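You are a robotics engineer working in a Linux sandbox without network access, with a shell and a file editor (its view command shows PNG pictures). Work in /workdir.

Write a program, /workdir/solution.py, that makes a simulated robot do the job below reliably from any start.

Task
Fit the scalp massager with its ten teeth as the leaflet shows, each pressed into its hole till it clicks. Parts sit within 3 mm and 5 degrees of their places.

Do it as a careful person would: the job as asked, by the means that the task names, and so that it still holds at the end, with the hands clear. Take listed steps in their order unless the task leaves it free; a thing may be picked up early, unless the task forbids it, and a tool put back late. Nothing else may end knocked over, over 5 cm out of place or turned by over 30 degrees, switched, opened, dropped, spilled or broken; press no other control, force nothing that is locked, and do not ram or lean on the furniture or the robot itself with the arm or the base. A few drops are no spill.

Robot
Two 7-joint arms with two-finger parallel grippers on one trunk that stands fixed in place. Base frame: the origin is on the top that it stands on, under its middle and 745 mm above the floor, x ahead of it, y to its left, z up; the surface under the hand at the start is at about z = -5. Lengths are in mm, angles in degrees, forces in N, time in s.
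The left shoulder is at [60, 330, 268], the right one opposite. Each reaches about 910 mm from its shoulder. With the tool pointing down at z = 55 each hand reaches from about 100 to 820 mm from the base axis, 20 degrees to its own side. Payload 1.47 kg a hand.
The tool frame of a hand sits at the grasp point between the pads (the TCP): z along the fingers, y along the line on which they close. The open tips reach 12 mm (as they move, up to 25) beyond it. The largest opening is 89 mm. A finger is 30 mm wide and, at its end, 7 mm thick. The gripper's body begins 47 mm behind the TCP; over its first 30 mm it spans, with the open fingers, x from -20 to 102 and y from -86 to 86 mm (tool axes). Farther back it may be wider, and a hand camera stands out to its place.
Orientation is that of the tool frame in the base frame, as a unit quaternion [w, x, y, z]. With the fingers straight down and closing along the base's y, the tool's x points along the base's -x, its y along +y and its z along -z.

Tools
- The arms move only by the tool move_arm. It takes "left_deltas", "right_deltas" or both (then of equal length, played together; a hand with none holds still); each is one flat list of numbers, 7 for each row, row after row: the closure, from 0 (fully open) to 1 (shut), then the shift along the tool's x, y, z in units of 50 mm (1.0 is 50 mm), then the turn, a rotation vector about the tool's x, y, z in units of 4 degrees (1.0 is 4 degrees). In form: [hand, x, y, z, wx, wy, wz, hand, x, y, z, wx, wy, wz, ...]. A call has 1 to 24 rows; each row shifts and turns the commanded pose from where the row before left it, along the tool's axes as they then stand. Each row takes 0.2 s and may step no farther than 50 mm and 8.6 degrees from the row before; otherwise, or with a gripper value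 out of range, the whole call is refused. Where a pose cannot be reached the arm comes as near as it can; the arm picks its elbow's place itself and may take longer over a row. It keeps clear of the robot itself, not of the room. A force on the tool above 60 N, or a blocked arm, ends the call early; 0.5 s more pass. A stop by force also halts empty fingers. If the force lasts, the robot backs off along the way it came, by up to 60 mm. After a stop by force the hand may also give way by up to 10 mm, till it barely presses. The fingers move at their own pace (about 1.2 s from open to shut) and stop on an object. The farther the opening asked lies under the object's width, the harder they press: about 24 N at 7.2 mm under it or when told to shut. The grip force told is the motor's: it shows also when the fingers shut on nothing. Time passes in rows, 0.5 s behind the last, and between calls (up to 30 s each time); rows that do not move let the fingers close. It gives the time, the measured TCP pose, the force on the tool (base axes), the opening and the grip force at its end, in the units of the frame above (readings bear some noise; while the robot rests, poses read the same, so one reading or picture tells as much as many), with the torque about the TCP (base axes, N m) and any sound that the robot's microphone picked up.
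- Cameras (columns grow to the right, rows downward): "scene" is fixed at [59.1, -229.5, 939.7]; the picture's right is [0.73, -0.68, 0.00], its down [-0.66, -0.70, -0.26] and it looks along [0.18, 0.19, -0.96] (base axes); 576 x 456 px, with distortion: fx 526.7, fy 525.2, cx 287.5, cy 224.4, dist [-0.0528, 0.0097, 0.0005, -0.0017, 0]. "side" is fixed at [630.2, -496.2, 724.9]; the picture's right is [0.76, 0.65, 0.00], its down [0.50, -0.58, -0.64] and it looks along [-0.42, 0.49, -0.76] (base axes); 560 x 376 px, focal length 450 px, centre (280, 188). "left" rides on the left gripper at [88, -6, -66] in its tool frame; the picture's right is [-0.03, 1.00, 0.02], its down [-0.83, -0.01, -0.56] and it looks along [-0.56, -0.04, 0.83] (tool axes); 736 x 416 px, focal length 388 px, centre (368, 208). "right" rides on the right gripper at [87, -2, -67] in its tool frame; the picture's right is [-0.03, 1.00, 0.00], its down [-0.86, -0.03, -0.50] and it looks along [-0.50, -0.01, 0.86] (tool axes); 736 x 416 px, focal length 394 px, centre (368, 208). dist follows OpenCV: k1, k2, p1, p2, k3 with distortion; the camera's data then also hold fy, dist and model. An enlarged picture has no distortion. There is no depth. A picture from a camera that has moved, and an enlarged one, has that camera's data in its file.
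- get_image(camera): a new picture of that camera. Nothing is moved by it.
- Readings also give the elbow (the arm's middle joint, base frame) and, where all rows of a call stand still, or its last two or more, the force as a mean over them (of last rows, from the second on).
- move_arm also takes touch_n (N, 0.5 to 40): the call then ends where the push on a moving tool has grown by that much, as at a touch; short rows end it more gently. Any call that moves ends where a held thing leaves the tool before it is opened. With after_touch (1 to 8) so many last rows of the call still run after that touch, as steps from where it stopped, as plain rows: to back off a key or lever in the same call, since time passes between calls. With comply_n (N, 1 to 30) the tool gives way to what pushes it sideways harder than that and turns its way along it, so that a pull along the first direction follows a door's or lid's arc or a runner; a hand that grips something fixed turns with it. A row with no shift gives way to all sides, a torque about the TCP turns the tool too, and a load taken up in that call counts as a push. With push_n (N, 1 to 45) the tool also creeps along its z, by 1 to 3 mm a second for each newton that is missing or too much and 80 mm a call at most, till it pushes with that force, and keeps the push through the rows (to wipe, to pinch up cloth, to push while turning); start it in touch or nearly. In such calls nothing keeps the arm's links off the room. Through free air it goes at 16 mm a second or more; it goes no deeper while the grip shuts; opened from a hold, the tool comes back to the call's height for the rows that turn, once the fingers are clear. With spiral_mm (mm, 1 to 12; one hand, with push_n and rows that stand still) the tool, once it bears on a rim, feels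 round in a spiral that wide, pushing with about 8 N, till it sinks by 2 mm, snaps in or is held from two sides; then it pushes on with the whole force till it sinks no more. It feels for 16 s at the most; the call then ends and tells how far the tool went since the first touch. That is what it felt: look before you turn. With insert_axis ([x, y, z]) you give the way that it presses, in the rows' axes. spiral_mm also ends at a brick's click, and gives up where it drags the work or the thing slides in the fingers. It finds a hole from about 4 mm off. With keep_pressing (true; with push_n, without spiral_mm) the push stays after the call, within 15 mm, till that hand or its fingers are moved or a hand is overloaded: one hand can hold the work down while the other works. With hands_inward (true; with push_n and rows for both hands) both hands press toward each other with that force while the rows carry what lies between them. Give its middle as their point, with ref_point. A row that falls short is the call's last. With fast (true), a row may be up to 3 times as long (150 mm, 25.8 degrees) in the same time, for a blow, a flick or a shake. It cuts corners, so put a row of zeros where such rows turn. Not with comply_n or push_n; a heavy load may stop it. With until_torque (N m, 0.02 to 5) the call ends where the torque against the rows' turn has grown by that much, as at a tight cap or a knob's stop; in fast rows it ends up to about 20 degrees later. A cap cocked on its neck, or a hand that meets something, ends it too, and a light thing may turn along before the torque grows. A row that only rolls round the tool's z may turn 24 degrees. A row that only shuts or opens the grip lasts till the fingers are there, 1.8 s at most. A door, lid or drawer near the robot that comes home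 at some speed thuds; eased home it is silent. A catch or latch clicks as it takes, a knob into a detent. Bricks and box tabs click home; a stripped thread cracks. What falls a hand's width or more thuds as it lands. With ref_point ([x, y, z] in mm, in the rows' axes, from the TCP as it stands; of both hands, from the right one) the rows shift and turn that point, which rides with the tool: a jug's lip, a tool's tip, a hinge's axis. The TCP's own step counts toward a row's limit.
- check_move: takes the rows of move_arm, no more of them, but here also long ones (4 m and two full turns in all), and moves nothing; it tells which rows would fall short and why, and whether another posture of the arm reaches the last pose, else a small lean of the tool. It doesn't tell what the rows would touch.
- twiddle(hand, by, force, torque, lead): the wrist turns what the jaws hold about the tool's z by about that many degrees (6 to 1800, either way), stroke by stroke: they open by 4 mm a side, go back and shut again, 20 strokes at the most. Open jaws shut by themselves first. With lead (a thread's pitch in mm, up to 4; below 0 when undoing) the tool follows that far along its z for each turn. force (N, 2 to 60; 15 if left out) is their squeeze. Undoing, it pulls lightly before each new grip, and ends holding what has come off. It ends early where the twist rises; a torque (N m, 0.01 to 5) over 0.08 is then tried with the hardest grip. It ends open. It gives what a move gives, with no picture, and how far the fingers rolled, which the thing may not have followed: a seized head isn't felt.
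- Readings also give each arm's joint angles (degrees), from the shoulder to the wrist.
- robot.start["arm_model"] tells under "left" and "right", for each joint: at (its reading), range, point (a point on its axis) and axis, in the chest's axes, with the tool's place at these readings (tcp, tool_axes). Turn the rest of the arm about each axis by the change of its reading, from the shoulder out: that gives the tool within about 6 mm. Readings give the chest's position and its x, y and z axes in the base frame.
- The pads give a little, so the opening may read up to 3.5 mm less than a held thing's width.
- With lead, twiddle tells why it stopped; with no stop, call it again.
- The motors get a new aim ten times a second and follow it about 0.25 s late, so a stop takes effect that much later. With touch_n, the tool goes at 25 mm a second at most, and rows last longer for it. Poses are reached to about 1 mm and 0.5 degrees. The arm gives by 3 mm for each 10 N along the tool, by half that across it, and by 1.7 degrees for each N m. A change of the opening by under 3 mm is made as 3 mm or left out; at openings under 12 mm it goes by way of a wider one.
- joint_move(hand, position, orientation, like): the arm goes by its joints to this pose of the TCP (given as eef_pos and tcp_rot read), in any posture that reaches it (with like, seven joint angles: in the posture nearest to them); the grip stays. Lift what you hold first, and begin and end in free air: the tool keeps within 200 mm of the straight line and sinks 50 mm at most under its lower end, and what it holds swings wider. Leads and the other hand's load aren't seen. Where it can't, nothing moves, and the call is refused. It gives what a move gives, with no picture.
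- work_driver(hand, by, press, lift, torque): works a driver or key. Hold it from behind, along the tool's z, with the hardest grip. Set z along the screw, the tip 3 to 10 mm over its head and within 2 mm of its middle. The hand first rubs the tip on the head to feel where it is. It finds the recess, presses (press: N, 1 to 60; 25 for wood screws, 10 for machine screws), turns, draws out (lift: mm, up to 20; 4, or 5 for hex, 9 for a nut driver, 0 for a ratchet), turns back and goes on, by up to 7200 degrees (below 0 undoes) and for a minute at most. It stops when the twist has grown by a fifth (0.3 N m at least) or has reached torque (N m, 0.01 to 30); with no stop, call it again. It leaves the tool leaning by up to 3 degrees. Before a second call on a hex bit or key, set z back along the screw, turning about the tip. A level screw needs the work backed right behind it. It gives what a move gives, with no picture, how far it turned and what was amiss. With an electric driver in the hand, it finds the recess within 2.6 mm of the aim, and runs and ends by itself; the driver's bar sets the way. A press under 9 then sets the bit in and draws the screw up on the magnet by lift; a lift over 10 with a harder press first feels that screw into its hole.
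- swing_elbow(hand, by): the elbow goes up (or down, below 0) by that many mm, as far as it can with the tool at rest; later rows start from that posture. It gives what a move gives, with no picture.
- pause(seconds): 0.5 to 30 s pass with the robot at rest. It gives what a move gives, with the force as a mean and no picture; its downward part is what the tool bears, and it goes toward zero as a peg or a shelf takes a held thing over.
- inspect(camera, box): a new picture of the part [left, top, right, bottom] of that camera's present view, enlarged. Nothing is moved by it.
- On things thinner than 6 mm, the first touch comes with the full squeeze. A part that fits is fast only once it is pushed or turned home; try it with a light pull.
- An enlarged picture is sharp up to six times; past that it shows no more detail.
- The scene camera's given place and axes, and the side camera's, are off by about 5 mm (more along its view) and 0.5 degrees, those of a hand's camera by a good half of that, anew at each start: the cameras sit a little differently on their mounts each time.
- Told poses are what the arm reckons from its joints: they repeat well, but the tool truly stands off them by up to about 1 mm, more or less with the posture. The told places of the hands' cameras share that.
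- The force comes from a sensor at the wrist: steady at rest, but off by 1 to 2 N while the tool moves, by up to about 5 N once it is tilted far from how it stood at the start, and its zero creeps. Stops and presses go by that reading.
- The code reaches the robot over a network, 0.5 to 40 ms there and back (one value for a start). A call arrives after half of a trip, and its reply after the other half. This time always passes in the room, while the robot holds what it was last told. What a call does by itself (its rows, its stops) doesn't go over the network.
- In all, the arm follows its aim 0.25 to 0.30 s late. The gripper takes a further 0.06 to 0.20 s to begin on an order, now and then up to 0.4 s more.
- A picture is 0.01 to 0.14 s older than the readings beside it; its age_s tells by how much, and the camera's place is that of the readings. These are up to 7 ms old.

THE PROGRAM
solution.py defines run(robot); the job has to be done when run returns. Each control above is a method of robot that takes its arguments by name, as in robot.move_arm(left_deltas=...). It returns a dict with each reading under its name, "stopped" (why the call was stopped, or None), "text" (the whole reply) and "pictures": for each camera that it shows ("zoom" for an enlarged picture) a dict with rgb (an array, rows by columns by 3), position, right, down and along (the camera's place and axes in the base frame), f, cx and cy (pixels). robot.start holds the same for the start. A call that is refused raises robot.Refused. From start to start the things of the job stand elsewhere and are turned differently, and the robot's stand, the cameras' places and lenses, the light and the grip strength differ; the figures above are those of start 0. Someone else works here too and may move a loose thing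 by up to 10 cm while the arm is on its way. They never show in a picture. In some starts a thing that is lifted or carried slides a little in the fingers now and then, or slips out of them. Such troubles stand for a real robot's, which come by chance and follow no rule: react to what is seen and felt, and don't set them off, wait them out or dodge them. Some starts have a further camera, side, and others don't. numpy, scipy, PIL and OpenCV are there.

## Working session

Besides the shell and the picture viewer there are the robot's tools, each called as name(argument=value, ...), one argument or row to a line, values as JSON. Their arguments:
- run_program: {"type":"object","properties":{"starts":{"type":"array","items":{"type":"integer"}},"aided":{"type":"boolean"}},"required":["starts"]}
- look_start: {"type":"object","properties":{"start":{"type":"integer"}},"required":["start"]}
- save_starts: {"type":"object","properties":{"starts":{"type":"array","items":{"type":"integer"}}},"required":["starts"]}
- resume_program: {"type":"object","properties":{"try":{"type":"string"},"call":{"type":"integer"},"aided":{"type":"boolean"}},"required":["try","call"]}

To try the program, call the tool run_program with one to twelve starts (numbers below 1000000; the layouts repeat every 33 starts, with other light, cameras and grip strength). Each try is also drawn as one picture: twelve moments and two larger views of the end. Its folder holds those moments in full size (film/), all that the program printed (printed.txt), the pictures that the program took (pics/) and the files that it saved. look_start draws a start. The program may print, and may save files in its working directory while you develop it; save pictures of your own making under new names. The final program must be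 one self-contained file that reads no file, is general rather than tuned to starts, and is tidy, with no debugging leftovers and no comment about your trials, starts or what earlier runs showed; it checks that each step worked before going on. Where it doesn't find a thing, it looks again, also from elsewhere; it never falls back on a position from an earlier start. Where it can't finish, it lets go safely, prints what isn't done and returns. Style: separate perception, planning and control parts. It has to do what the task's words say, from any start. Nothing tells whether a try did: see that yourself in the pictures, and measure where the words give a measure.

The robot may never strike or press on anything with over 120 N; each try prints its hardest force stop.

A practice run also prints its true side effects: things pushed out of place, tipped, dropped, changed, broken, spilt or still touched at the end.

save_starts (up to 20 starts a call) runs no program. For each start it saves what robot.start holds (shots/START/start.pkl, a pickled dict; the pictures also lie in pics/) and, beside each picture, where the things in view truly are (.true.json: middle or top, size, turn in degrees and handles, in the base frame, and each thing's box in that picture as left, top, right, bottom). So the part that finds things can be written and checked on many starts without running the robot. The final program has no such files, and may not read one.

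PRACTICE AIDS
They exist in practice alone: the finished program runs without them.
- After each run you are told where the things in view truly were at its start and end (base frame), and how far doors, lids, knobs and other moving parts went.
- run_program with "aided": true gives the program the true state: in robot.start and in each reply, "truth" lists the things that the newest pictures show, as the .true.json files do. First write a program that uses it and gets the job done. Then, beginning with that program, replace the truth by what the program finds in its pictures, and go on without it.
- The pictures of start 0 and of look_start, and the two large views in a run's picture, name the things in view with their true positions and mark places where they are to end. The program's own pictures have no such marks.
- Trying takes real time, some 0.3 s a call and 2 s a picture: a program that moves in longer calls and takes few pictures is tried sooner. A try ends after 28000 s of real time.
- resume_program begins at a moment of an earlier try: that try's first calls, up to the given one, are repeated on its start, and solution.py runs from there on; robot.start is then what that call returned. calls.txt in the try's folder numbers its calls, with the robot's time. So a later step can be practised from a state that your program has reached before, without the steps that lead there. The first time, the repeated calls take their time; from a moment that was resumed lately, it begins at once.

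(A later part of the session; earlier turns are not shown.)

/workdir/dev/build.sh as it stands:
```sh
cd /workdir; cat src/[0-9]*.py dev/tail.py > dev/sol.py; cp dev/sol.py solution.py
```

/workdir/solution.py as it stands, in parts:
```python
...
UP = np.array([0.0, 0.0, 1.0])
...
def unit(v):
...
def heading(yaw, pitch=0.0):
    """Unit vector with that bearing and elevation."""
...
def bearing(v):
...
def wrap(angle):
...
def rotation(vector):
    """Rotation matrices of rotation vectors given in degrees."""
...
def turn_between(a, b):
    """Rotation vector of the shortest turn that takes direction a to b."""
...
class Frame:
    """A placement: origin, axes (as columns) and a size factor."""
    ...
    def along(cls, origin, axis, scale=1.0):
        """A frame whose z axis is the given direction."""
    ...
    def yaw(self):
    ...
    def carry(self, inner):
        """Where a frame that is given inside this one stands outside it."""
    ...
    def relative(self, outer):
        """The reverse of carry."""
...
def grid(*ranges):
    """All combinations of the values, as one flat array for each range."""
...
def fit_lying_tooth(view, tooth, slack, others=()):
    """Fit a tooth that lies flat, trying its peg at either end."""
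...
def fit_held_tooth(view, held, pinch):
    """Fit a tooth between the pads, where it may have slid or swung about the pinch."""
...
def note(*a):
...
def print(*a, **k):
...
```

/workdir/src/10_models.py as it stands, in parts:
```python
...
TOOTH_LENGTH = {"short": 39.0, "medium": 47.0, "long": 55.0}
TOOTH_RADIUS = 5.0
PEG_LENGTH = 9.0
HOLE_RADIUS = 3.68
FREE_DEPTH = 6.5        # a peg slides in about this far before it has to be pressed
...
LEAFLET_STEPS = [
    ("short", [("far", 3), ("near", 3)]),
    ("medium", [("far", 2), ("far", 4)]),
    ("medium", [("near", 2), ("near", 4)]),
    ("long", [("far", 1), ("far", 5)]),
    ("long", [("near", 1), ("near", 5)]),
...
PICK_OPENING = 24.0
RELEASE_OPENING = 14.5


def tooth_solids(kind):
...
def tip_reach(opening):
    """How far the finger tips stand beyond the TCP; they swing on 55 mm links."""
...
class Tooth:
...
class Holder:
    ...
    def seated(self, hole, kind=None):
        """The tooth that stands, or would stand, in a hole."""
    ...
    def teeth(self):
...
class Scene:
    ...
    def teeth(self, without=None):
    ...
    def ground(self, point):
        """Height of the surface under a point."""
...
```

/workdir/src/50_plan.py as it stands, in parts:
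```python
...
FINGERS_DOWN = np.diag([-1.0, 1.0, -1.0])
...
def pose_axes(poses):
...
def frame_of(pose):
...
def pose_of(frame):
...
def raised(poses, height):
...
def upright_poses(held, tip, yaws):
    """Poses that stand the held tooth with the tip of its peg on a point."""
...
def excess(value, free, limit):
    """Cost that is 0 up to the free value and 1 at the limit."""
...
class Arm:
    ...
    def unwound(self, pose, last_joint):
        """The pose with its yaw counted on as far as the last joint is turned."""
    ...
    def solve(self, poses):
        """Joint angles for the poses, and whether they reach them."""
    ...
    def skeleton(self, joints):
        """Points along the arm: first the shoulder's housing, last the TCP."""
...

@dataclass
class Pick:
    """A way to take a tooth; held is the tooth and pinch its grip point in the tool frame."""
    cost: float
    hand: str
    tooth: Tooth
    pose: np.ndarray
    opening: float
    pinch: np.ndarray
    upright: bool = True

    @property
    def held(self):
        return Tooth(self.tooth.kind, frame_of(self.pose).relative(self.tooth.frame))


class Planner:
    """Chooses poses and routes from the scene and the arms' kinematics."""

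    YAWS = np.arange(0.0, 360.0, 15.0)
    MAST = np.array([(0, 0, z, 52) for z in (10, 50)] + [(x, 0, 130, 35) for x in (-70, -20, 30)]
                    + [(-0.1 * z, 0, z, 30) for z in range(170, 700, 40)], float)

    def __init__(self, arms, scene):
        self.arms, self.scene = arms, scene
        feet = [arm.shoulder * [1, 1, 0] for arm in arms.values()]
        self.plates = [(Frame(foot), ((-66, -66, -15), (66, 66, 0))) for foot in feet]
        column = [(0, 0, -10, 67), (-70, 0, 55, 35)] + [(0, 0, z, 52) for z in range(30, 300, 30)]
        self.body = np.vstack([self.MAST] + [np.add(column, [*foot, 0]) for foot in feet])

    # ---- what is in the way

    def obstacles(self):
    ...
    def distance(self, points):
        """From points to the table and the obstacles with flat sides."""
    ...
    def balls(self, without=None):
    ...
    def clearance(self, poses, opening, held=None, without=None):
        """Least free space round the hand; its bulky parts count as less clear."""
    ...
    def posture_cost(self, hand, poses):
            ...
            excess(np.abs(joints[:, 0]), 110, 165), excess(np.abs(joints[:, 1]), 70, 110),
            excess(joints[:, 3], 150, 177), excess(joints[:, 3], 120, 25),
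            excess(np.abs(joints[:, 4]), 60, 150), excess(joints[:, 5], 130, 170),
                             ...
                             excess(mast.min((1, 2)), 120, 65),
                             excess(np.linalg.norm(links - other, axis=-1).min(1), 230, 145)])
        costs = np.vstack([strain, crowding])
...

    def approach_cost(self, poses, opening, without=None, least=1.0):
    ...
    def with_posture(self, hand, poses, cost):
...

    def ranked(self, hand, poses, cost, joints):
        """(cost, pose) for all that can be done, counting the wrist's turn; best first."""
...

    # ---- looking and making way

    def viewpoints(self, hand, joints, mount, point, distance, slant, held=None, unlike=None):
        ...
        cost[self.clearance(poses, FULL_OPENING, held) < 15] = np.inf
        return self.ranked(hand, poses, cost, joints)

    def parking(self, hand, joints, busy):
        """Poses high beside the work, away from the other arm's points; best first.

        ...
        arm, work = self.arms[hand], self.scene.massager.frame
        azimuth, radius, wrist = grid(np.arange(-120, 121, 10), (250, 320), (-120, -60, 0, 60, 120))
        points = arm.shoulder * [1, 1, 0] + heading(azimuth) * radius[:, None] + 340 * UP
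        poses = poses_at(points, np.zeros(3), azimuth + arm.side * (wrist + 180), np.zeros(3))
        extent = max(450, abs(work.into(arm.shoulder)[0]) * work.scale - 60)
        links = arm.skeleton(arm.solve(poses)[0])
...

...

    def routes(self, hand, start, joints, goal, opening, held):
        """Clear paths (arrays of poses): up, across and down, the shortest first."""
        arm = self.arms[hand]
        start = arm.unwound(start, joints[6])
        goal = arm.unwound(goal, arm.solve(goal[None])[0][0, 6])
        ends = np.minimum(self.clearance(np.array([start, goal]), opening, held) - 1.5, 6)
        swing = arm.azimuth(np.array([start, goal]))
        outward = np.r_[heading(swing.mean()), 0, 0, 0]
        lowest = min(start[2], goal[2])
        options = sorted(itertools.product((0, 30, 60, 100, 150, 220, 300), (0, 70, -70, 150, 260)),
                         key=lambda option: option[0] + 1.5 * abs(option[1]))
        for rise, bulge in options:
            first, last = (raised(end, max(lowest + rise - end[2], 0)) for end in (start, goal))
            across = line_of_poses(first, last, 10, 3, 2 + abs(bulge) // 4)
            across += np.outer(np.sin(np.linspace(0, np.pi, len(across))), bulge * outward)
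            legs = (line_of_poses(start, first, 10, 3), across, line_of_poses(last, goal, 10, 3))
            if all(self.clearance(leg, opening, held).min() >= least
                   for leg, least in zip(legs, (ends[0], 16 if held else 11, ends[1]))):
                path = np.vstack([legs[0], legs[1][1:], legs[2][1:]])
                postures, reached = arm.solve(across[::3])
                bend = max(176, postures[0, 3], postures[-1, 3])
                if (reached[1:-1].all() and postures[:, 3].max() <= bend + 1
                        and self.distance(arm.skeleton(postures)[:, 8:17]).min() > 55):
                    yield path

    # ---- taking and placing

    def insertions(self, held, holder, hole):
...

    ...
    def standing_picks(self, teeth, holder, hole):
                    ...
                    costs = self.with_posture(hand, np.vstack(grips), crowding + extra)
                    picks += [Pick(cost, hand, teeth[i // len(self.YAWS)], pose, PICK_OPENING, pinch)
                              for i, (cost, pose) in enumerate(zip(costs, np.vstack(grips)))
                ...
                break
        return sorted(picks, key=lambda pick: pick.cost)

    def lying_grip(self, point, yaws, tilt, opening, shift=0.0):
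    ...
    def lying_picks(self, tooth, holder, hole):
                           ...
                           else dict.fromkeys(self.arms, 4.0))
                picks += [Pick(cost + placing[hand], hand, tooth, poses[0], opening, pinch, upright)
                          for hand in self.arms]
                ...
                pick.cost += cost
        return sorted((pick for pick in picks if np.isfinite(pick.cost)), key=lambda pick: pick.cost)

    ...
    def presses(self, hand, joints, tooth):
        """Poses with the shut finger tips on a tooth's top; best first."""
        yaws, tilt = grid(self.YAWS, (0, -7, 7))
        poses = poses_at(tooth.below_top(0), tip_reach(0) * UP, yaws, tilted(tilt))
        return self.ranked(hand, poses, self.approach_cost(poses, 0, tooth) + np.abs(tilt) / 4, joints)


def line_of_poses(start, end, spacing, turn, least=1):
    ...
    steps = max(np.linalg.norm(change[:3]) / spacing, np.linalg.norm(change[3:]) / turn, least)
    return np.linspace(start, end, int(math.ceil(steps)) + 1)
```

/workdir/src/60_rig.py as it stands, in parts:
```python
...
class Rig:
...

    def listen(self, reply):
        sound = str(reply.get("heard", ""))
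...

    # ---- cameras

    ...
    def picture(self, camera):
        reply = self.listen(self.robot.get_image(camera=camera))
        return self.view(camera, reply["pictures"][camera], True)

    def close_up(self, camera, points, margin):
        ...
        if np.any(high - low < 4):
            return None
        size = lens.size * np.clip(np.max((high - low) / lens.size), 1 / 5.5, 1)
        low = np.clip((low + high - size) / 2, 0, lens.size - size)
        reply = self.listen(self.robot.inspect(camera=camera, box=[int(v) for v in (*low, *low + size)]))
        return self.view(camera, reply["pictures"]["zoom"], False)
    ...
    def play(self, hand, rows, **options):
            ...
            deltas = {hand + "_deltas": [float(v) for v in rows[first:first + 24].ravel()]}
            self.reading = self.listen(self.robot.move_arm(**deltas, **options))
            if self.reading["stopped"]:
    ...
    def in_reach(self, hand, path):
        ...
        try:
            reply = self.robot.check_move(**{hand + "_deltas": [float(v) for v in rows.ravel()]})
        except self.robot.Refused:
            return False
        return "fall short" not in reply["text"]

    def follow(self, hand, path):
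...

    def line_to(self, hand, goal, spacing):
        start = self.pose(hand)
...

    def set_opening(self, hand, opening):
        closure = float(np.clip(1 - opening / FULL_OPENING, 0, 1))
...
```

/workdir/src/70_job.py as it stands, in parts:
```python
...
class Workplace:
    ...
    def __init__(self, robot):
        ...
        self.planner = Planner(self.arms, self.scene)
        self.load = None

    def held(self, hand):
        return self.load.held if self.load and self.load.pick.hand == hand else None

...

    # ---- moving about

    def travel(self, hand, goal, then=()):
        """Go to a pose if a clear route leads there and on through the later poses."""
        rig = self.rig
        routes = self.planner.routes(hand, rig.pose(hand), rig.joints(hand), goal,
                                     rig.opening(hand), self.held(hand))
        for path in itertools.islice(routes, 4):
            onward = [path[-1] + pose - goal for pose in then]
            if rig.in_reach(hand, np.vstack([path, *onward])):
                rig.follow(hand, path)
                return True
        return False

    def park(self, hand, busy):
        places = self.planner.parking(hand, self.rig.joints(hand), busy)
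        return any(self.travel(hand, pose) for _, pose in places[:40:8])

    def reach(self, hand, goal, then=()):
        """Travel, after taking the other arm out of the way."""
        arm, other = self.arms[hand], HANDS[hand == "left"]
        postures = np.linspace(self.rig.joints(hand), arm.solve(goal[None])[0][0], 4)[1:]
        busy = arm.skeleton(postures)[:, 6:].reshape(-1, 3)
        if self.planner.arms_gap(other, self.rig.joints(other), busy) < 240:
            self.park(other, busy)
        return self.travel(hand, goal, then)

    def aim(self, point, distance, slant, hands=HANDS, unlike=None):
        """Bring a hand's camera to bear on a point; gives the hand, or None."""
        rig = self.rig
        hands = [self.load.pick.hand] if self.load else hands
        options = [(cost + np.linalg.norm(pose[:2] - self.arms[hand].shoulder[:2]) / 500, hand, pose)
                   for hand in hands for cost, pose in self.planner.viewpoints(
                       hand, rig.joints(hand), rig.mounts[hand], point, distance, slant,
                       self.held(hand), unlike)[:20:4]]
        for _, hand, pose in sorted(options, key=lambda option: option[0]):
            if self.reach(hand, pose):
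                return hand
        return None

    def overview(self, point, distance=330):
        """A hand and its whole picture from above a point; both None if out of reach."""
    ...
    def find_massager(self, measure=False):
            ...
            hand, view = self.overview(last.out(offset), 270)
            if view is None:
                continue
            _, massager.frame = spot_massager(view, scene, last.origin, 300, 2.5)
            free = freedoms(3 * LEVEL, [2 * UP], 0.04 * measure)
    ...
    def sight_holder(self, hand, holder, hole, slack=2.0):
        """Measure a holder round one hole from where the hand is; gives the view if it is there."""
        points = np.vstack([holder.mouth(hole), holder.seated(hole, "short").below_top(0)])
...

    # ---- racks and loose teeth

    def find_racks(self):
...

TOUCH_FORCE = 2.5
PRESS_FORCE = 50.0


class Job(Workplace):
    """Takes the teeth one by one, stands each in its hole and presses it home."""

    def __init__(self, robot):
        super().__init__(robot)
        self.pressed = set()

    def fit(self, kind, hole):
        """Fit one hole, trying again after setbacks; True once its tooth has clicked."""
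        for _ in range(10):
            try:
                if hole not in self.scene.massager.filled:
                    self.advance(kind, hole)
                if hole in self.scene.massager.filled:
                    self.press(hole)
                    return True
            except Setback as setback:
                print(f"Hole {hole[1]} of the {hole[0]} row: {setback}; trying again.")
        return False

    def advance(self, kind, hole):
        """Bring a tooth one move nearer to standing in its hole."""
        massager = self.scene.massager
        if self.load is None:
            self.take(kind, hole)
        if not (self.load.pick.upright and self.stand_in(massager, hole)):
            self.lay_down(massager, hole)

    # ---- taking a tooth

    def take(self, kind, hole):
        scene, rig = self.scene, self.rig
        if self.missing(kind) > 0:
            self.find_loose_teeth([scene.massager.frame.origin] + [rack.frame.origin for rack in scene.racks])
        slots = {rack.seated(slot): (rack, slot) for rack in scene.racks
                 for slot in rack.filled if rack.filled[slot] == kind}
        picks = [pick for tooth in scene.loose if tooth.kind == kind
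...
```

```bash
cd /workdir && cp -r src dev/src_v1 && python3 - <<'E'
p='src/50_plan.py'; s=open(p).read()
a=s.index("@dataclass\nclass Pick:"); b=s.index("class Planner:")
s=s[:a]+'''@dataclass
class Option:
    """A pose for a hand, what it costs, and the opening it needs (None: as it is)."""
    cost: float
    hand: str
    pose: np.ndarray
    opening: float = None


@dataclass
class Pick(Option):
    """A way to take a tooth; upright tells that it can then be stood in a hole."""
    tooth: Tooth = None
    pinch: np.ndarray = None
    upright: bool = True

    @property
    def held(self):
        """The tooth in the tool frame, where the pinch is given too."""
        return Tooth(self.tooth.kind, frame_of(self.pose).relative(self.tooth.frame))


def resemblance(options, model):
    """From 1 for options that are the same as the model to 0 for quite different ones."""
    poses = np.array([option.pose for option in options])
    shift = np.linalg.norm(poses[:, :3] - model.pose[:3], axis=1)
    turn = np.degrees(Rotation.from_matrix(pose_axes(poses) @ pose_axes(model.pose).T).magnitude())
    same_hand = np.array([option.hand == model.hand for option in options])
    return same_hand * np.exp(-(shift / 60) ** 2) * (0.2 + 0.8 * np.exp(-(turn / 25) ** 2))


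'''+s[b:]
s=s.replace('''excess(np.linalg.norm(links - other, axis=-1).min(1), 230, 145)])''','''excess(np.linalg.norm(links - other, axis=-1).min(1), 380, 145)])''')
s=s.replace("excess(joints[:, 3], 150, 177), excess(joints[:, 3], 120, 25),","excess(joints[:, 3], 155, 177), excess(joints[:, 3], 135, 25),")
a=s.index("    def ranked("); b=s.index("    # ---- looking and making way")
s=s[:a]+'''    def options(self, hand, joints, poses, cost, opening=None):
        """The poses that can be reached, with the cost of the posture and the wrist's turn."""
        cost = self.with_posture(hand, poses, cost)
        poses, cost = poses[np.isfinite(cost)], cost[np.isfinite(cost)]
        if len(poses):
            cost += np.abs(self.arms[hand].solve(poses)[0] - joints)[:, [0, 6]].sum(1) / 400
        return [Option(c, hand, pose, opening) for c, pose in zip(cost, poses)]

'''+s[b:]
s=s.replace("return self.ranked(hand, poses, cost, joints)","return self.options(hand, joints, poses, cost)")
s=s.replace('''        azimuth, radius, wrist = grid(np.arange(-120, 121, 10), (250, 320), (-120, -60, 0, 60, 120))''',
'''        azimuth, radius, wrist = grid(arm.side * np.arange(-50, 121, 10), (250, 320),
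                                      (-120, -60, 0, 60, 120))''')
s=s.replace("extent = max(450,","extent = max(520,")
a=s.index("    def routes("); b=s.index("    # ---- taking and placing")
s=s[:a]+'''    def routes(self, hand, start, joints, goal, opening, held):
        """Clear paths (arrays of poses): up, across and down, the shortest first.

        The way across is straight, or bends more or less round the arm's own column.
        """
        arm = self.arms[hand]
        start = arm.unwound(start, joints[6])
        goal = arm.unwound(goal, arm.solve(goal[None])[0][0, 6])
        ends = np.minimum(self.clearance(np.array([start, goal]), opening, held) - 1.5, 6)
        lowest = min(start[2], goal[2])
        ways = sorted(itertools.product((0, 30, 60, 100, 150, 220, 300), (0, 1, 70, -70, 150)),
                      key=lambda way: way[0] + 1.5 * abs(way[1]))
        for rise, bulge in ways if ends[1] > 0 else ():
            first, last = (raised(end, max(lowest + rise - end[2], 0)) for end in (start, goal))
            across = line_of_poses(first, last, 8, 3, 2 + abs(bulge) // 4)
            if bulge:
                across[:, :2] = arc(arm.shoulder, first, last, bulge, len(across))
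            legs = (line_of_poses(start, first, 10, 3), across, line_of_poses(last, goal, 10, 3))
            if all(self.clearance(leg, opening, held).min() >= least
                   for leg, least in zip(legs, (ends[0], 16 if held else 11, ends[1]))):
                postures, reached = arm.solve(across[::3])
                bend = max(176, postures[0, 3], postures[-1, 3])
                if (reached[1:-1].all() and postures[:, 3].max() <= bend + 1
                        and self.distance(arm.skeleton(postures)[:, 8:17]).min() > 55):
                    yield np.vstack([legs[0], legs[1][1:], legs[2][1:]])

'''+s[b:]
s=s.replace('''Pick(cost, hand, teeth[i // len(self.YAWS)], pose, PICK_OPENING, pinch)''','''Pick(cost, hand, pose, PICK_OPENING, teeth[i // len(self.YAWS)], pinch)''')
s=s.replace('''        return sorted(picks, key=lambda pick: pick.cost)
''','''        return picks
''')
s=s.replace('''Pick(cost + placing[hand], hand, tooth, poses[0], opening, pinch, upright)''','''Pick(cost + placing[hand], hand, poses[0], opening, tooth, pinch, upright)''')
s=s.replace('''return sorted((pick for pick in picks if np.isfinite(pick.cost)), key=lambda pick: pick.cost)''','''return [pick for pick in picks if np.isfinite(pick.cost)]''')
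s=s.replace('''        return self.ranked(hand, poses, self.approach_cost(poses, 0, tooth) + np.abs(tilt) / 4, joints)''',
'''        return self.options(hand, joints, poses, self.approach_cost(poses, 0, tooth) + np.abs(tilt) / 4, 0)''')
s=s.replace("top; best first.","top.").replace("other arm's points; best first.","other arm's points.")
s+='''
def arc(centre, start, end, bulge, count):
    """Level points that swing round a centre from start to end, bulging by that much."""
    a, b = start[:2] - centre[:2], end[:2] - centre[:2]
    share = np.linspace(0, 1, count)
    radius = np.linalg.norm(a) * (1 - share) + np.linalg.norm(b) * share + bulge * np.sin(np.pi * share)
    return centre[:2] + radius[:, None] * heading(bearing(a) + share * (bearing(b) - bearing(a)))[:, :2]

'''
s=s.replace("    return np.linspace(start, end, int(math.ceil(steps)) + 1)\n\n\ndef arc","    return np.linspace(start, end, int(math.ceil(steps)) + 1)\n\n\ndef arc")
open(p,'w').write(s)

p='src/60_rig.py'; s=open(p).read()
a=s.index("    def line_to("); b=s.index("    def set_opening(")
s=s[:a]+'''    def go_straight(self, hand, goal):
        start = self.pose(hand)
        start[3] = goal[3] + wrap(start[3] - goal[3])
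        self.follow(hand, line_of_poses(start, goal, 25, 4))

    def shift(self, hand, by, spacing=10.0, **options):
        """Shift the commanded pose, also under load; gives the reason of a stop."""
        start = self.pose(hand)
        path = line_of_poses(start, start + np.r_[by, 0, 0, 0], spacing, 4)
        return self.play(hand, self.rows(hand, path), **options)

    def lower(self, hand, goal, force, spacing=1.0):
        """Line up over a point and sink gently to it; True if something is met before."""
        start = self.pose(hand)
        way = start[2] - goal[2]
        if way <= 0:
            return False
        over = start + np.r_[0.7 * (goal[:2] - start[:2]), -min(way, 0.5), 0, 0, 0]
        down = line_of_poses(over, raised(over, goal[2] - over[2]), max(spacing, way / 22.5), 4)
        return bool(self.play(hand, self.rows(hand, np.vstack([start, down])), touch_n=force))

'''+s[b:]
a=s.index("    def listen("); b=s.index("    # ---- cameras")
s=s[:a]+'''    def call(self, control, **arguments):
        """Use one of the robot's controls, counting the clicks that are heard."""
        try:
            reply = getattr(self.robot, control)(**arguments)
        except self.robot.Refused as refusal:
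            raise Setback(f"{control} was refused ({refusal})") from refusal
        sound = str(reply.get("heard", ""))
        self.clicks += "snap" in sound or "click" in sound
        return reply

'''+s[b:]
s=s.replace('self.listen(self.robot.get_image(camera=camera))','self.call("get_image", camera=camera)')
s=s.replace('self.listen(self.robot.inspect(camera=camera, box=[int(v) for v in (*low, *low + size)]))','self.call("inspect", camera=camera, box=[int(v) for v in (*low, *low + size)])')
s=s.replace('self.listen(self.robot.move_arm(**deltas, **options))','self.call("move_arm", **deltas, **options)')
s=s.replace('''        try:
            reply = self.robot.check_move(**{hand + "_deltas": [float(v) for v in rows.ravel()]})
        except self.robot.Refused:
            return False
''','''        reply = self.call("check_move", **{hand + "_deltas": [float(v) for v in rows.ravel()]})
''')
open(p,'w').write(s)

p='src/70_job.py'; s=open(p).read()
a=s.index("    # ---- moving about"); b=s.index("    def overview(")
s=s[:a]+'''    # ---- moving about

    def travel(self, hand, goal, sink=0.0):
        """Go to a pose if a clear route leads there and the arm can sink on from it."""
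        rig = self.rig
        routes = self.planner.routes(hand, rig.pose(hand), rig.joints(hand), goal,
                                     rig.opening(hand), self.held(hand))
        for path in itertools.islice(routes, 4):
            if rig.in_reach(hand, np.vstack([path, raised(path[-1], -sink)])):
                rig.follow(hand, path)
                return True
        return False

    def make_way(self, hand, goal):
        """Park the other arm if it stands where this one is going."""
        rig, arm, other = self.rig, self.arms[hand], HANDS[hand == "left"]
        postures = np.linspace(rig.joints(hand), arm.solve(goal[None])[0][0], 4)[1:]
        busy = arm.skeleton(postures)[:, 6:].reshape(-1, 3)
        gap = self.planner.arms_gap(other, rig.joints(other), busy)
        if gap < 240:
            for place in self.in_turn(self.planner.parking(other, rig.joints(other), busy), 5):
                joints = self.arms[other].solve(place.pose[None])[0][0]
                if self.planner.arms_gap(other, joints, busy) < gap + 15 or self.travel(other, place.pose):
                    return

    def in_turn(self, options, count):
        """The cheapest options, shunning those like the ones that were tried or went wrong."""
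        costs = np.array([option.cost for option in options])
        for mishap in self.mishaps if options else ():
            costs += 1.5 * resemblance(options, mishap)
        for _ in range(min(count, len(options))):
            best = int(np.argmin(costs))
            yield options[best]
            costs += 1.5 * resemblance(options, options[best])
            costs[best] = np.inf

    def reach(self, options, hover=0.0):
        """Bring a hand above the best option that can be reached; gives it, or None."""
        rig = self.rig
        for option in self.in_turn(options, 14):
            hand, goal = option.hand, raised(option.pose, hover)
            note("option", type(option).__name__, hand, option.cost, option.pose, option.opening, getattr(option, "pinch", ""), getattr(option, "upright", ""))
            self.make_way(hand, goal)
            if option.opening is not None and option.opening < rig.opening(hand):
                rig.set_opening(hand, option.opening)
            if self.travel(hand, goal, hover):
                if option.opening is not None:
                    rig.set_opening(hand, option.opening)
                return option
        return None

    def aim(self, point, distance, slant, hands=HANDS, unlike=None):
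        """Bring a hand's camera to bear on a point; gives the hand, or None."""
        rig = self.rig
        hands = [self.load.pick.hand] if self.load else hands
        option = self.reach([option for hand in hands for option in self.planner.viewpoints(
            hand, rig.joints(hand), rig.mounts[hand], point, distance, slant, self.held(hand), unlike)])
        return option and option.hand

'''+s[b:]
s=s.replace('''        self.load = None

    def held(''','''        self.load = None
        self.mishaps = []

    def held(''')
a=s.index("TOUCH_FORCE = 2.5")
s=s[:a]+'''TOUCH_FORCE = 2.5
PRESS_FORCE = 52.0
ATTEMPTS = 14


class Job(Workplace):
    """Takes the teeth one by one, stands each in its hole and presses it home."""

    def __init__(self, robot):
        super().__init__(robot)
        self.clicked = set()

    def fit(self, kind, hole):
        """Fit one hole, trying again after setbacks; True once its tooth is home."""
        for _ in range(ATTEMPTS):
            try:
                if hole not in self.scene.massager.filled:
                    self.advance(kind, hole)
                if hole in self.scene.massager.filled:
                    self.press(hole)
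                    self.mishaps.clear()
                    return True
            except Setback as setback:
                print(f"Hole {hole[1]} of the {hole[0]} row: {setback}.")
        return False

    def advance(self, kind, hole):
        """Bring a tooth one move nearer to standing in its hole."""
        massager = self.scene.massager
        self.check_load()
        if self.load is None:
            self.take(kind, hole)
        if not (self.load.pick.upright and self.stand_in(massager, hole)):
            self.put_aside(hole)

    # ---- taking a tooth

    def take(self, kind, hole):
        scene = self.scene
        if self.missing(kind) > 0:
            self.find_loose_teeth([scene.massager.frame.origin] + [rack.frame.origin for rack in scene.racks])
        pick = self.reach([pick for tooth in scene.loose if tooth.kind == kind
                           for pick in self.planner.lying_picks(tooth, scene.massager, hole)], 38)
        if pick:
            return self.take_lying(pick)
        slots = {rack.seated(slot): (rack, slot) for rack in scene.racks
                 for slot in rack.filled if rack.filled[slot] == kind}
        pick = slots and self.reach(self.planner.standing_picks(list(slots), scene.massager, hole), 38)
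        if not pick:
            raise Setback(f"no {kind} tooth is in reach")
        return self.take_standing(pick, *slots[pick.tooth])

    def take_standing(self, pick, rack, slot):
        rig, hand = self.rig, pick.hand
        if self.sight_holder(hand, rack, slot):
            tooth = rack.seated(slot)
            pick.pose = pick.pose + np.r_[tooth.middle - pick.tooth.middle, 0, 0, 0]
            pick.tooth = tooth
            rig.go_straight(hand, raised(pick.pose, 22))
            blocked = rig.lower(hand, pick.pose, 2 * TOUCH_FORCE, 4)
            if not blocked and self.grip(pick, 2 * TOOTH_RADIUS * self.scene.scale):
                del rack.filled[slot]
                return self.lift()
            self.mishaps.append(pick)
            rig.shift(hand, 36 * UP)
        self.refind(rack)
        raise Setback("the tooth in the rack is not where it was")

    def take_lying(self, pick):
        rig, scene, hand = self.rig, self.scene, pick.hand
        scene.loose.remove(pick.tooth)
        view = rig.close_up(hand, pick.tooth.balls()[:, :3], 14)
        fit = view and fit_lying_tooth(view, pick.tooth, 2.0, scene.teeth())
        note("lying", fit and (Tooth(pick.tooth.kind, fit.frame).middle, bearing(fit.frame.axis), fit.support, fit.count))
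        if not fit or fit.support < 0.5 or fit.frame.axis @ pick.tooth.frame.axis < 0.95:
            raise Setback("the loose tooth is not where it was")
        tooth = Tooth(pick.tooth.kind, fit.frame)
        turn = rotation(UP * wrap(bearing(tooth.frame.axis) - bearing(pick.tooth.frame.axis)))
        pick.pose = pose_of(Frame(tooth.middle, turn).carry(Frame(-pick.tooth.middle)).carry(
            frame_of(pick.pose)))
        pick.tooth = tooth
        rig.go_straight(hand, raised(pick.pose, 26))
        if not rig.lower(hand, raised(pick.pose, 4), 2 * TOUCH_FORCE, 3):
            rig.lower(hand, raised(pick.pose, -3), TOUCH_FORCE, 0.6)
        note("ground", rig.pose(hand)[2] - pick.pose[2], rig.force(hand))
        if rig.pose(hand)[2] - pick.pose[2] < 2.5:
            endwise = abs(pick.held.frame.axis[1]) > 0.7
            width = tooth.length if endwise else 2 * TOOTH_RADIUS * scene.scale
            rig.shift(hand, (1.0 + max(tip_reach(width) - tip_reach(pick.opening), 0)) * UP)
            if self.grip(pick, width):
                return self.lift()
        self.mishaps.append(pick)
        rig.shift(hand, 40 * UP)
        raise Setback("the fingers did not get the loose tooth")

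    def grip(self, pick, width):
        """Shut the fingers; they open again unless they hold something of that width."""
        rig, hand = self.rig, pick.hand
        rig.set_opening(hand, 0)
        note("grip", rig.opening(hand), width, rig.force(hand), (rig.pose(hand) - pick.pose)[:3])
        if abs(rig.opening(hand) + PAD_GIVE - width) > 2.5:
            rig.set_opening(hand, pick.opening)
            return False
        pick.pose = rig.pose(hand)
        self.load = Load(pick, pick.held, rig.opening(hand))
        return True

    def lift(self):
        self.rig.shift(self.load.pick.hand, 24 * UP, 6)
        self.check_load()

    def check_load(self):
        """Make sure that the tooth is still between the fingers."""
        if self.load and self.rig.opening(self.load.pick.hand) < 0.6 * self.load.width:
            self.load = None
            raise Setback("the tooth slipped out of the fingers")

    def measure_load(self):
        """See how the tooth sits in the fingers now."""
        self.check_load()
        load, hand = self.load, self.load.pick.hand
        view = self.rig.close_up(hand, self.carried()[0].balls()[:, :3], 11)
        fit = fit_held_tooth(view, load.held, load.pick.pinch)
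        frame = view.tool.relative(fit.frame)
        note("held", frame.origin, frame.origin - load.held.frame.origin, turn_between(load.held.frame.axis, frame.axis), fit.support, fit.count)
        if fit.support > 0.4:
            load.held = Tooth(load.held.kind, frame)

    # ---- putting it down

    def stand_in(self, holder, hole):
        """Stand the held tooth in a hole and let go; False if no pose allows it."""
        rig, hand = self.rig, self.load.pick.hand
        tallest = max([0] + [TOOTH_LENGTH[kind] - PEG_LENGTH for kind in holder.filled.values()])
        option = self.reach(self.planner.options(
            hand, rig.joints(hand), *self.planner.insertions(self.load.held, holder, hole)),
            (tallest + FREE_DEPTH) * self.scene.scale + 22)
        if option is None:
            return False

        def above(height):
            return upright_poses(self.load.held, holder.mouth(hole) + height * UP, option.pose[3])[0]

        clicks = rig.clicks
        self.measure_load()
        self.expect_holder(hand, holder, hole)
        for aside in np.vstack([np.zeros((2, 3)), 1.4 * heading([0, 180, 90, 270])]):
            rig.go_straight(hand, above(13))
            self.measure_load()
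            self.expect_holder(hand, holder, hole)
            mouth = above(0) + np.r_[aside, 0, 0, 0]
            rig.go_straight(hand, raised(mouth, 3))
            depth = self.feel_down(hand, mouth)
            self.check_load()
            if 4.5 < depth < PEG_LENGTH * self.scene.scale + 2.5:
                rig.set_opening(hand, RELEASE_OPENING)
                holder.filled[hole], self.load = self.load.held.kind, None
                if holder is self.scene.massager and rig.clicks > clicks:
                    self.clicked.add(hole)
                rig.shift(hand, 40 * UP)
                return True
            rig.shift(hand, (depth + 4) * UP)
        self.mishaps.append(option)
        raise Setback("the peg did not find its hole")

    def feel_down(self, hand, mouth):
        """Sink from a hole's mouth until the peg stops; gives how deep it got."""
        rig, depth = self.rig, -np.inf
        bottom = raised(mouth, -PEG_LENGTH * self.scene.scale - 4)
        for _ in range(3):
            rig.lower(hand, bottom, TOUCH_FORCE + 1)
            before, depth = depth, mouth[2] - rig.pose(hand)[2]
            note("depth", depth, rig.force(hand), (rig.pose(hand) - mouth)[:2])
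            if depth > 5.5 or depth < max(before, 0) + 0.7:
                break
            bottom[:2] = rig.pose(hand)[:2]
        return depth

    def put_aside(self, hole):
        """Stand the held tooth in a rack, or else lay it on the table."""
        if self.load.pick.upright:
            for rack in self.scene.racks:
                if any(slot not in rack.filled and self.stand_in(rack, slot) for slot in rack.holes):
                    return
        self.lay_down(hole)

    def lay_down(self, hole):
        """Lay the held tooth on the table, where it can be taken at a slant."""
        rig, load, hand = self.rig, self.load, self.load.pick.hand
        lean = rotation(-load.pick.pose[3] * UP) @ np.r_[load.pick.pose[4:], 0]
        axis = rotation(lean) @ FINGERS_DOWN @ load.held.frame.axis
        lean += turn_between(axis, unit(axis * [1, 1, 0]))
        opening = load.width + 12
        option = self.reach(self.planner.resting_places(
            hand, rig.joints(hand), load.held, lean, opening, self.scene.massager, hole), 25)
        if option is None:
            raise Setback("there is no place to lay the tooth down")
        self.check_load()
        if not rig.lower(hand, raised(option.pose, 8), TOUCH_FORCE, 3):
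            rig.lower(hand, raised(option.pose, -4), TOUCH_FORCE, 0.7)
        rig.shift(hand, 0.6 * UP)
        tooth = self.carried()[0]
        rig.set_opening(hand, opening)
        self.load = None
        rig.shift(hand, 40 * UP)
        self.confirm_loose_tooth(hand, self.scene.lying(tooth.kind, tooth.middle, bearing(tooth.frame.axis)))
        self.find_loose_teeth([tooth.middle])

    # ---- pressing it home

    def press(self, hole):
        """Press on a standing tooth with the shut finger tips until it clicks."""
        rig, massager = self.rig, self.scene.massager
        tooth = massager.seated(hole)
        option = self.reach([option for hand in HANDS
                             for option in self.planner.presses(hand, rig.joints(hand), tooth)], 28)
        if option is None:
            raise Setback("the tooth's top is out of reach")
        hand = option.hand
        self.expect_holder(hand, massager, hole)
        top = option.pose + np.r_[massager.seated(hole).middle - tooth.middle, 0, 0, 0]
        rig.go_straight(hand, raised(top, 12))
        rest, clicks = rig.force(hand), rig.clicks
        touched = rig.lower(hand, raised(top, -4), TOUCH_FORCE)
        note("top", touched, (rig.pose(hand) - top)[:3])
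        found = touched and rig.pose(hand)[2] - top[2] < 6
        proud = self.push(hand, top, rest, clicks) if found else np.inf
        rig.shift(hand, 28 * UP)
        if not found:
            del massager.filled[hole]
            self.refind(massager)
            raise Setback("the tooth does not stand in its hole")
        if rig.clicks > clicks:
            self.clicked.add(hole)
        elif hole not in self.clicked:
            self.mishaps.append(option)
            raise Setback("the tooth did not click")

    def push(self, hand, top, rest, clicks):
        """Push down in steps, against the arm's sideways give, until a click or the full force."""
        rig, pushed = self.rig, np.zeros(3)
        for _ in range(24):
            force = rig.force(hand) - rest
            note("  F", force, rig.pose(hand)[:3] - top[:3], rig.clicks - clicks)
            if rig.clicks > clicks or force[2] > PRESS_FORCE - 3 or rig.pose(hand)[2] < top[2] - 6:
                break
            depth = min(2.5, 0.3 * (PRESS_FORCE - force[2]))
            drift = rig.pose(hand)[:2] - top[:2] - 0.15 * force[:2]
            step = np.r_[pushed[:2] * depth / (4 - pushed[2]) - 0.6 * drift, -depth]
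            rig.shift(hand, step)
            pushed += step
        proud = rig.pose(hand)[2] - top[2]
        rig.shift(hand, -pushed, 4)
        return proud


def run(robot):
    job = Job(robot)
    job.survey()
    for kind, holes in LEAFLET_STEPS:
        for hole in holes:
            if not job.fit(kind, hole):
                return
'''
s=s.replace('''    # ---- racks and loose teeth
''','''    def expect_holder(self, hand, holder, hole):
        if not self.sight_holder(hand, holder, hole):
            self.refind(holder)
            raise Setback("the hole is not where it was")

    # ---- racks and loose teeth
''')
s=s.replace("from where the hand is; gives the view if it is there.","from where the hand is; False if it is not there.")
s=s.replace('''        if view is None:
            return None
        others =''','''        if view is None:
            return False
        others =''').replace('''            return None
        holder.frame = fit.frame
        return view''','''            return False
        holder.frame = fit.frame
        return True''')
open(p,'w').write(s)

p='src/10_models.py'; s=open(p).read()
s=s.replace("RELEASE_OPENING = 14.5\n","RELEASE_OPENING = 14.5\nPAD_GIVE = 0.7\n")
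s=s.rstrip('\n')+'''

    def lying(self, kind, middle, yaw):
        """A tooth that lies flat on what is under that point, with its top toward the yaw."""
        axis = heading(yaw, -TOOTH_TAPER)
        middle = np.r_[middle[:2], self.ground(middle) + TOOTH_RADIUS * self.scale]
        return Tooth(kind, Frame.along(middle - axis * TOOTH_LENGTH[kind] * self.scale / 2, axis, self.scale))

'''
s=s.replace("TOOTH_RADIUS = 5.0\n","TOOTH_RADIUS = 5.0\nTOOTH_TAPER = 1.2\n")
open(p,'w').write(s)
E
sh dev/build.sh; python3 -m pyflakes solution.py 2>/dev/null | head; cd dev && python3 -c "import sol"
```

```text
(no output)
```

run_program(
  starts=[1,2,3,10],
  aided=true,
)

```text
start 1: the program ran to its end; ended at 137 s after 104 calls; force stops 0; side effects: none; picture: runs/011_start1/film.png
truly, at the start (base frame, mm): long wooden tooth middle [303.0, 186.0, 28.0], turned 44.0 degrees; medium wooden tooth middle [30.0, -206.0, 24.0], turned 23.0 degrees; short wooden tooth middle [228.0, 201.0, -3.0], turned -93.0 degrees; medium wooden tooth middle [346.0, 169.0, 24.0], turned 150.0 degrees; long wooden tooth middle [69.0, -184.0, 28.0], turned 94.0 degrees; long wooden tooth middle [28.0, -161.0, 28.0], turned 111.0 degrees; medium wooden tooth middle [70.0, -228.0, 24.0], turned 65.0 degrees; short wooden tooth middle [204.0, 158.0, -3.0], turned -38.0 degrees; medium wooden tooth middle [310.0, 141.0, 24.0], turned 14.0 degrees; long wooden tooth middle [109.0, -206.0, 28.0], turned -80.0 degrees; leaflet middle [416.0, -107.0, 127.0], turned -105.0 degrees; tooth rack middle [296.0, 168.0, 1.0], turned -111.0 degrees; muslin middle [465.0, 391.0, 13.0], its own corners [[501.0, 303.0, -7.0], [541.0, 411.0, -6.0], [450.0, 462.0, -7.0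], [368.0, 304.0, -7.0]], 21% lying open; wooden massager back middle [211.0, -46.0, 4.0], turned -118.0 degrees; green rubber mat middle [210.0, -46.0, -6.0], turned -118.0 degrees; small steel beaker middle [414.0, 541.0, 20.0], turned -122.0 degrees
truly, at the end (base frame, mm): long wooden tooth middle [303.0, 186.0, 28.0], turned 44.0 degrees; medium wooden tooth middle [30.0, -206.0, 24.0], turned 23.0 degrees; short wooden tooth middle [230.0, 201.0, -3.0], turned -7.0 degrees; medium wooden tooth middle [346.0, 169.0, 24.0], turned 150.0 degrees; long wooden tooth middle [69.0, -184.0, 28.0], turned 94.0 degrees; long wooden tooth middle [28.0, -161.0, 28.0], turned 111.0 degrees; medium wooden tooth middle [70.0, -228.0, 24.0], turned 65.0 degrees; short wooden tooth middle [238.0, -16.0, 22.0], turned -123.0 degrees; medium wooden tooth middle [310.0, 141.0, 24.0], turned 14.0 degrees; long wooden tooth middle [109.0, -206.0, 28.0], turned -80.0 degrees; wooden massager back middle [209.0, -46.0, 4.0], turned -117.0 degrees; green rubber mat middle [210.0, -46.0, -6.0], turned -117.0 degrees; leaflet middle [416.0, -107.0, 127.0], turned -105.0 degrees; tooth rack middle [296.0, 168.0, 1.0], turned -111.0 degrees; tooth rack middle [59.0, -200.0, 1.0], turned -119.0 degrees
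Hole 3 of the far row: the loose tooth is not where it was.
Hole 3 of the near row: no short tooth is in reach.
Hole 3 of the near row: no short tooth is in reach.
Hole 3 of the near row: no short tooth is in reach.
Hole 3 of the near row: no short tooth is in reach.
Hole 3 of the near row: no short tooth is in reach.
Hole 3 of the near row: no short tooth is in reach.
Hole 3 of the near row: no short tooth is in reach.
Hole 3 of the near row: no short tooth is in reach.
Hole 3 of the near row: no short tooth is in reach.
Hole 3 of the near row: no short tooth is in reach.
Hole 3 of the near row: no short tooth is in reach.
Hole 3 of the near row: no short tooth is in reach.
Hole 3 of the near row: no short tooth is in reach.
Hole 3 of the near row: no short tooth is in reach.

start 2: the program crashed; ended at 25 s after 21 calls; force stops 0; side effects: none; picture: runs/011_start2/film.png
truly, at the start (base frame, mm): long wooden tooth middle [93.0, -30.0, 30.0], turned 29.0 degrees; medium wooden tooth middle [91.0, -77.0, 26.0], turned -95.0 degrees; short wooden tooth middle [370.0, 325.0, -3.0], turned -101.0 degrees; medium wooden tooth middle [133.0, -57.0, 26.0], turned -175.0 degrees; long wooden tooth middle [348.0, 301.0, 30.0], turned -6.0 degrees; long wooden tooth middle [173.0, -84.0, 30.0], turned 63.0 degrees; medium wooden tooth middle [388.0, 274.0, 26.0], turned -65.0 degrees; short wooden tooth middle [412.0, 211.0, -3.0], turned 47.0 degrees; medium wooden tooth middle [131.0, -104.0, 26.0], turned 157.0 degrees; long wooden tooth middle [345.0, 255.0, 30.0], turned 107.0 degrees; leaflet middle [426.0, -22.0, 125.0], turned -119.0 degrees; wooden massager back middle [252.0, 105.0, 5.0], turned -115.0 degrees; green rubber mat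 middle [251.0, 104.0, -5.0], turned -115.0 degrees; tooth rack middle [337.0, 285.0, 2.0], turned -125.0 degrees; orange rice basket middle [464.0, 655.0, 14.0], turned -121.0 degrees; muslin middle [542.0, 470.0, 14.0], its own corners [[573.0, 379.0, -7.0], [620.0, 485.0, -6.0], [533.0, 542.0, -7.0], [440.0, 390.0, -7.0]], 21% lying open
truly, at the end (base frame, mm): long wooden tooth middle [93.0, -30.0, 30.0], turned 29.0 degrees; medium wooden tooth middle [91.0, -77.0, 26.0], turned -95.0 degrees; short wooden tooth middle [370.0, 325.0, -3.0], turned -101.0 degrees; medium wooden tooth middle [133.0, -57.0, 26.0], turned -175.0 degrees; long wooden tooth middle [348.0, 301.0, 30.0], turned -6.0 degrees; long wooden tooth middle [173.0, -84.0, 30.0], turned 63.0 degrees; medium wooden tooth middle [388.0, 274.0, 26.0], turned -65.0 degrees; short wooden tooth middle [412.0, 211.0, -3.0], turned 47.0 degrees; medium wooden tooth middle [131.0, -104.0, 26.0], turned 157.0 degrees; long wooden tooth middle [345.0, 255.0, 30.0], turned 107.0 degrees; tooth rack middle [337.0, 285.0, 2.0], turned -125.0 degrees; tooth rack middle [122.0, -74.0, 2.0], turned -124.0 degrees; wooden massager back middle [252.0, 105.0, 5.0], turned -115.0 degrees; muslin middle [542.0, 470.0, 14.0], its own corners [[573.0, 379.0, -7.0], [620.0, 485.0, -6.0], [533.0, 542.0, -7.0], [440.0, 390.0, -7.0]], 21% lying open; green rubber mat middle [251.0, 104.0, -5.0], turned -115.0 degrees; leaflet middle [426.0, -22.0, 125.0], turned -119.0 degrees
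Traceback (most recent call last):
  File "solution.py", line 2039, in run
    try: _run(spy)
         ~~~~^^^^^
  File "solution.py", line 1994, in run
    job.survey()
    ~~~~~~~~~~^^
  File "solution.py", line 1592, in survey
    self.find_loose_teeth([rack.frame.origin for rack in scene.racks])
    ~~~~~~~~~~~~~~~~~~~~~^^^^^^^^^^^^^^^^^^^^^^^^^^^^^^^^^^^^^^^^^^^^^
  File "solution.py", line 1705, in find_loose_teeth
    hand, view = self.overview(place) if kinds else (None, None)
                 ~~~~~~~~~~~~~^^^^^^^
  File "solution.py", line 1561, in overview
    hand = self.aim(np.r_[point[:2], self.scene.table], distance, 8)
  File "solution.py", line 1555, in aim
    option = self.reach([option for hand in hands for option in self.planner.viewpoints(
  File "solution.py", line 1545, in reach
    if self.travel(hand, goal, hover):
       ~~~~~~~~~~~^^^^^^^^^^^^^^^^^^^
  File "solution.py", line 1509, in travel
    rig.follow(hand, path)
    ~~~~~~~~~~^^^^^^^^^^^^
  File "solution.py", line 1421, in follow
    raise Setback(f"the {hand} arm was stopped on its way ({stopped})")
<run_path>.Setback: the right arm was stopped on its way (stopped in row 13 (right hand): the arm was blocked (upper arm on something outside); the commanded pose is now the measured one)

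start 3: the program ran to its end; ended at 32 s after 28 calls; force stops 0; side effects: none; picture: runs/011_start3/film.png
truly, at the start (base frame, mm): long wooden tooth middle [288.0, -304.0, 30.0], turned 136.0 degrees; medium wooden tooth middle [316.0, 76.0, 25.0], turned 62.0 degrees; short wooden tooth middle [192.0, 135.0, -5.0], turned 89.0 degrees; medium wooden tooth middle [315.0, -345.0, 25.0], turned 172.0 degrees; long wooden tooth middle [216.0, 63.0, 30.0], turned -144.0 degrees; long wooden tooth middle [236.0, 108.0, 30.0], turned 87.0 degrees; medium wooden tooth middle [286.0, 114.0, 25.0], turned -107.0 degrees; short wooden tooth middle [184.0, 101.0, -5.0], turned 97.0 degrees; medium wooden tooth middle [266.0, 69.0, 25.0], turned 71.0 degrees; long wooden tooth middle [264.0, -347.0, 30.0], turned 149.0 degrees; leaflet middle [520.0, -18.0, 130.0], turned -67.0 degrees; tooth rack middle [314.0, -324.0, 0.0], turned 92.0 degrees; wooden massager back middle [273.0, -107.0, 3.0], turned -83.0 degrees; green rubber mat middle [274.0, -108.0, -8.0], turned -83.0 degrees; tooth rack middle [264.0, 90.0, 0.0], turned 97.0 degrees; muslin middle [255.0, 383.0, 11.0], its own corners [[339.0, 337.0, -9.0], [302.0, 446.0, -8.0], [199.0, 430.0, -9.0], [233.0, 255.0, -9.0]], 21% lying open
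truly, at the end (base frame, mm): long wooden tooth middle [288.0, -304.0, 30.0], turned 136.0 degrees; medium wooden tooth middle [316.0, 76.0, 25.0], turned 62.0 degrees; short wooden tooth middle [192.0, 135.0, -5.0], turned 89.0 degrees; medium wooden tooth middle [315.0, -345.0, 25.0], turned 172.0 degrees; long wooden tooth middle [216.0, 63.0, 30.0], turned -144.0 degrees; long wooden tooth middle [236.0, 108.0, 30.0], turned 87.0 degrees; medium wooden tooth middle [286.0, 114.0, 25.0], turned -107.0 degrees; short wooden tooth middle [184.0, 101.0, -5.0], turned 97.0 degrees; medium wooden tooth middle [266.0, 69.0, 25.0], turned 71.0 degrees; long wooden tooth middle [264.0, -347.0, 30.0], turned 149.0 degrees; tooth rack middle [264.0, 90.0, 0.0], turned 97.0 degrees; wooden massager back middle [273.0, -107.0, 3.0], turned -83.0 degrees; green rubber mat middle [274.0, -108.0, -8.0], turned -83.0 degrees; leaflet middle [520.0, -18.0, 130.0], turned -67.0 degrees; muslin middle [255.0, 383.0, 11.0], its own corners [[339.0, 337.0, -9.0], [302.0, 446.0, -8.0], [199.0, 430.0, -9.0], [233.0, 255.0, -9.0]], 21% lying open; small steel beaker middle [193.0, 516.0, 18.0], turned -98.0 degrees
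Hole 3 of the far row: no short tooth is in reach.
Hole 3 of the far row: no short tooth is in reach.
Hole 3 of the far row: no short tooth is in reach.
Hole 3 of the far row: no short tooth is in reach.
Hole 3 of the far row: no short tooth is in reach.
Hole 3 of the far row: no short tooth is in reach.
Hole 3 of the far row: no short tooth is in reach.
Hole 3 of the far row: no short tooth is in reach.
Hole 3 of the far row: no short tooth is in reach.
Hole 3 of the far row: no short tooth is in reach.
Hole 3 of the far row: no short tooth is in reach.
Hole 3 of the far row: no short tooth is in reach.
Hole 3 of the far row: no short tooth is in reach.
Hole 3 of the far row: no short tooth is in reach.

start 10: the program ran to its end; ended at 86 s after 62 calls; force stops 0; side effects: none; picture: runs/011_start10/film.png
truly, at the start (base frame, mm): long wooden tooth middle [54.0, -172.0, 33.0], turned 8.0 degrees; medium wooden tooth middle [193.0, 196.0, 28.0], turned -17.0 degrees; short wooden tooth middle [-1.0, 205.0, -1.0], turned 172.0 degrees; medium wooden tooth middle [151.0, -198.0, 28.0], turned -93.0 degrees; long wooden tooth middle [165.0, 236.0, 33.0], turned -40.0 degrees; long wooden tooth middle [116.0, -231.0, 33.0], turned -100.0 degrees; medium wooden tooth middle [215.0, 239.0, 28.0], turned -24.0 degrees; short wooden tooth middle [90.0, 209.0, -1.0], turned 109.0 degrees; medium wooden tooth middle [68.0, -219.0, 28.0], turned 80.0 degrees; long wooden tooth middle [103.0, -185.0, 33.0], turned 56.0 degrees; muslin middle [243.0, 475.0, 15.0], its own corners [[310.0, 407.0, -6.0], [306.0, 522.0, -5.0], [203.0, 536.0, -6.0], [186.0, 358.0, -6.0]], 21% lying open; leaflet middle [384.0, 9.0, 117.0], turned -82.0 degrees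; tooth rack middle [166.0, 215.0, 3.0], turned -86.0 degrees; orange rice basket middle [59.0, 618.0, 14.0], turned -75.0 degrees
truly, at the end (base frame, mm): long wooden tooth middle [54.0, -172.0, 33.0], turned 8.0 degrees; medium wooden tooth middle [193.0, 196.0, 28.0], turned -17.0 degrees; short wooden tooth middle [155.0, 47.0, 25.0], turned -30.0 degrees; medium wooden tooth middle [151.0, -198.0, 28.0], turned -93.0 degrees; long wooden tooth middle [165.0, 236.0, 33.0], turned -40.0 degrees; long wooden tooth middle [116.0, -231.0, 33.0], turned -100.0 degrees; medium wooden tooth middle [215.0, 239.0, 28.0], turned -24.0 degrees; short wooden tooth middle [90.0, 209.0, -1.0], turned 109.0 degrees; medium wooden tooth middle [68.0, -219.0, 28.0], turned 80.0 degrees; long wooden tooth middle [103.0, -185.0, 33.0], turned 56.0 degrees; wooden massager back middle [142.0, 4.0, 6.0], turned -90.0 degrees; green rubber mat middle [142.0, 3.0, -5.0], turned -90.0 degrees; tooth rack middle [166.0, 215.0, 3.0], turned -86.0 degrees; leaflet middle [384.0, 9.0, 117.0], turned -82.0 degrees; tooth rack middle [97.0, -205.0, 3.0], turned -105.0 degrees; muslin middle [243.0, 475.0, 15.0], its own corners [[310.0, 407.0, -6.0], [306.0, 522.0, -5.0], [203.0, 536.0, -6.0], [186.0, 358.0, -6.0]], 21% lying open
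Hole 3 of the near row: no short tooth is in reach.
Hole 3 of the near row: no short tooth is in reach.
Hole 3 of the near row: no short tooth is in reach.
Hole 3 of the near row: no short tooth is in reach.
Hole 3 of the near row: no short tooth is in reach.
Hole 3 of the near row: no short tooth is in reach.
Hole 3 of the near row: no short tooth is in reach.
Hole 3 of the near row: no short tooth is in reach.
Hole 3 of the near row: no short tooth is in reach.
Hole 3 of the near row: no short tooth is in reach.
Hole 3 of the near row: no short tooth is in reach.
Hole 3 of the near row: no short tooth is in reach.
Hole 3 of the near row: no short tooth is in reach.
Hole 3 of the near row: no short tooth is in reach.
```

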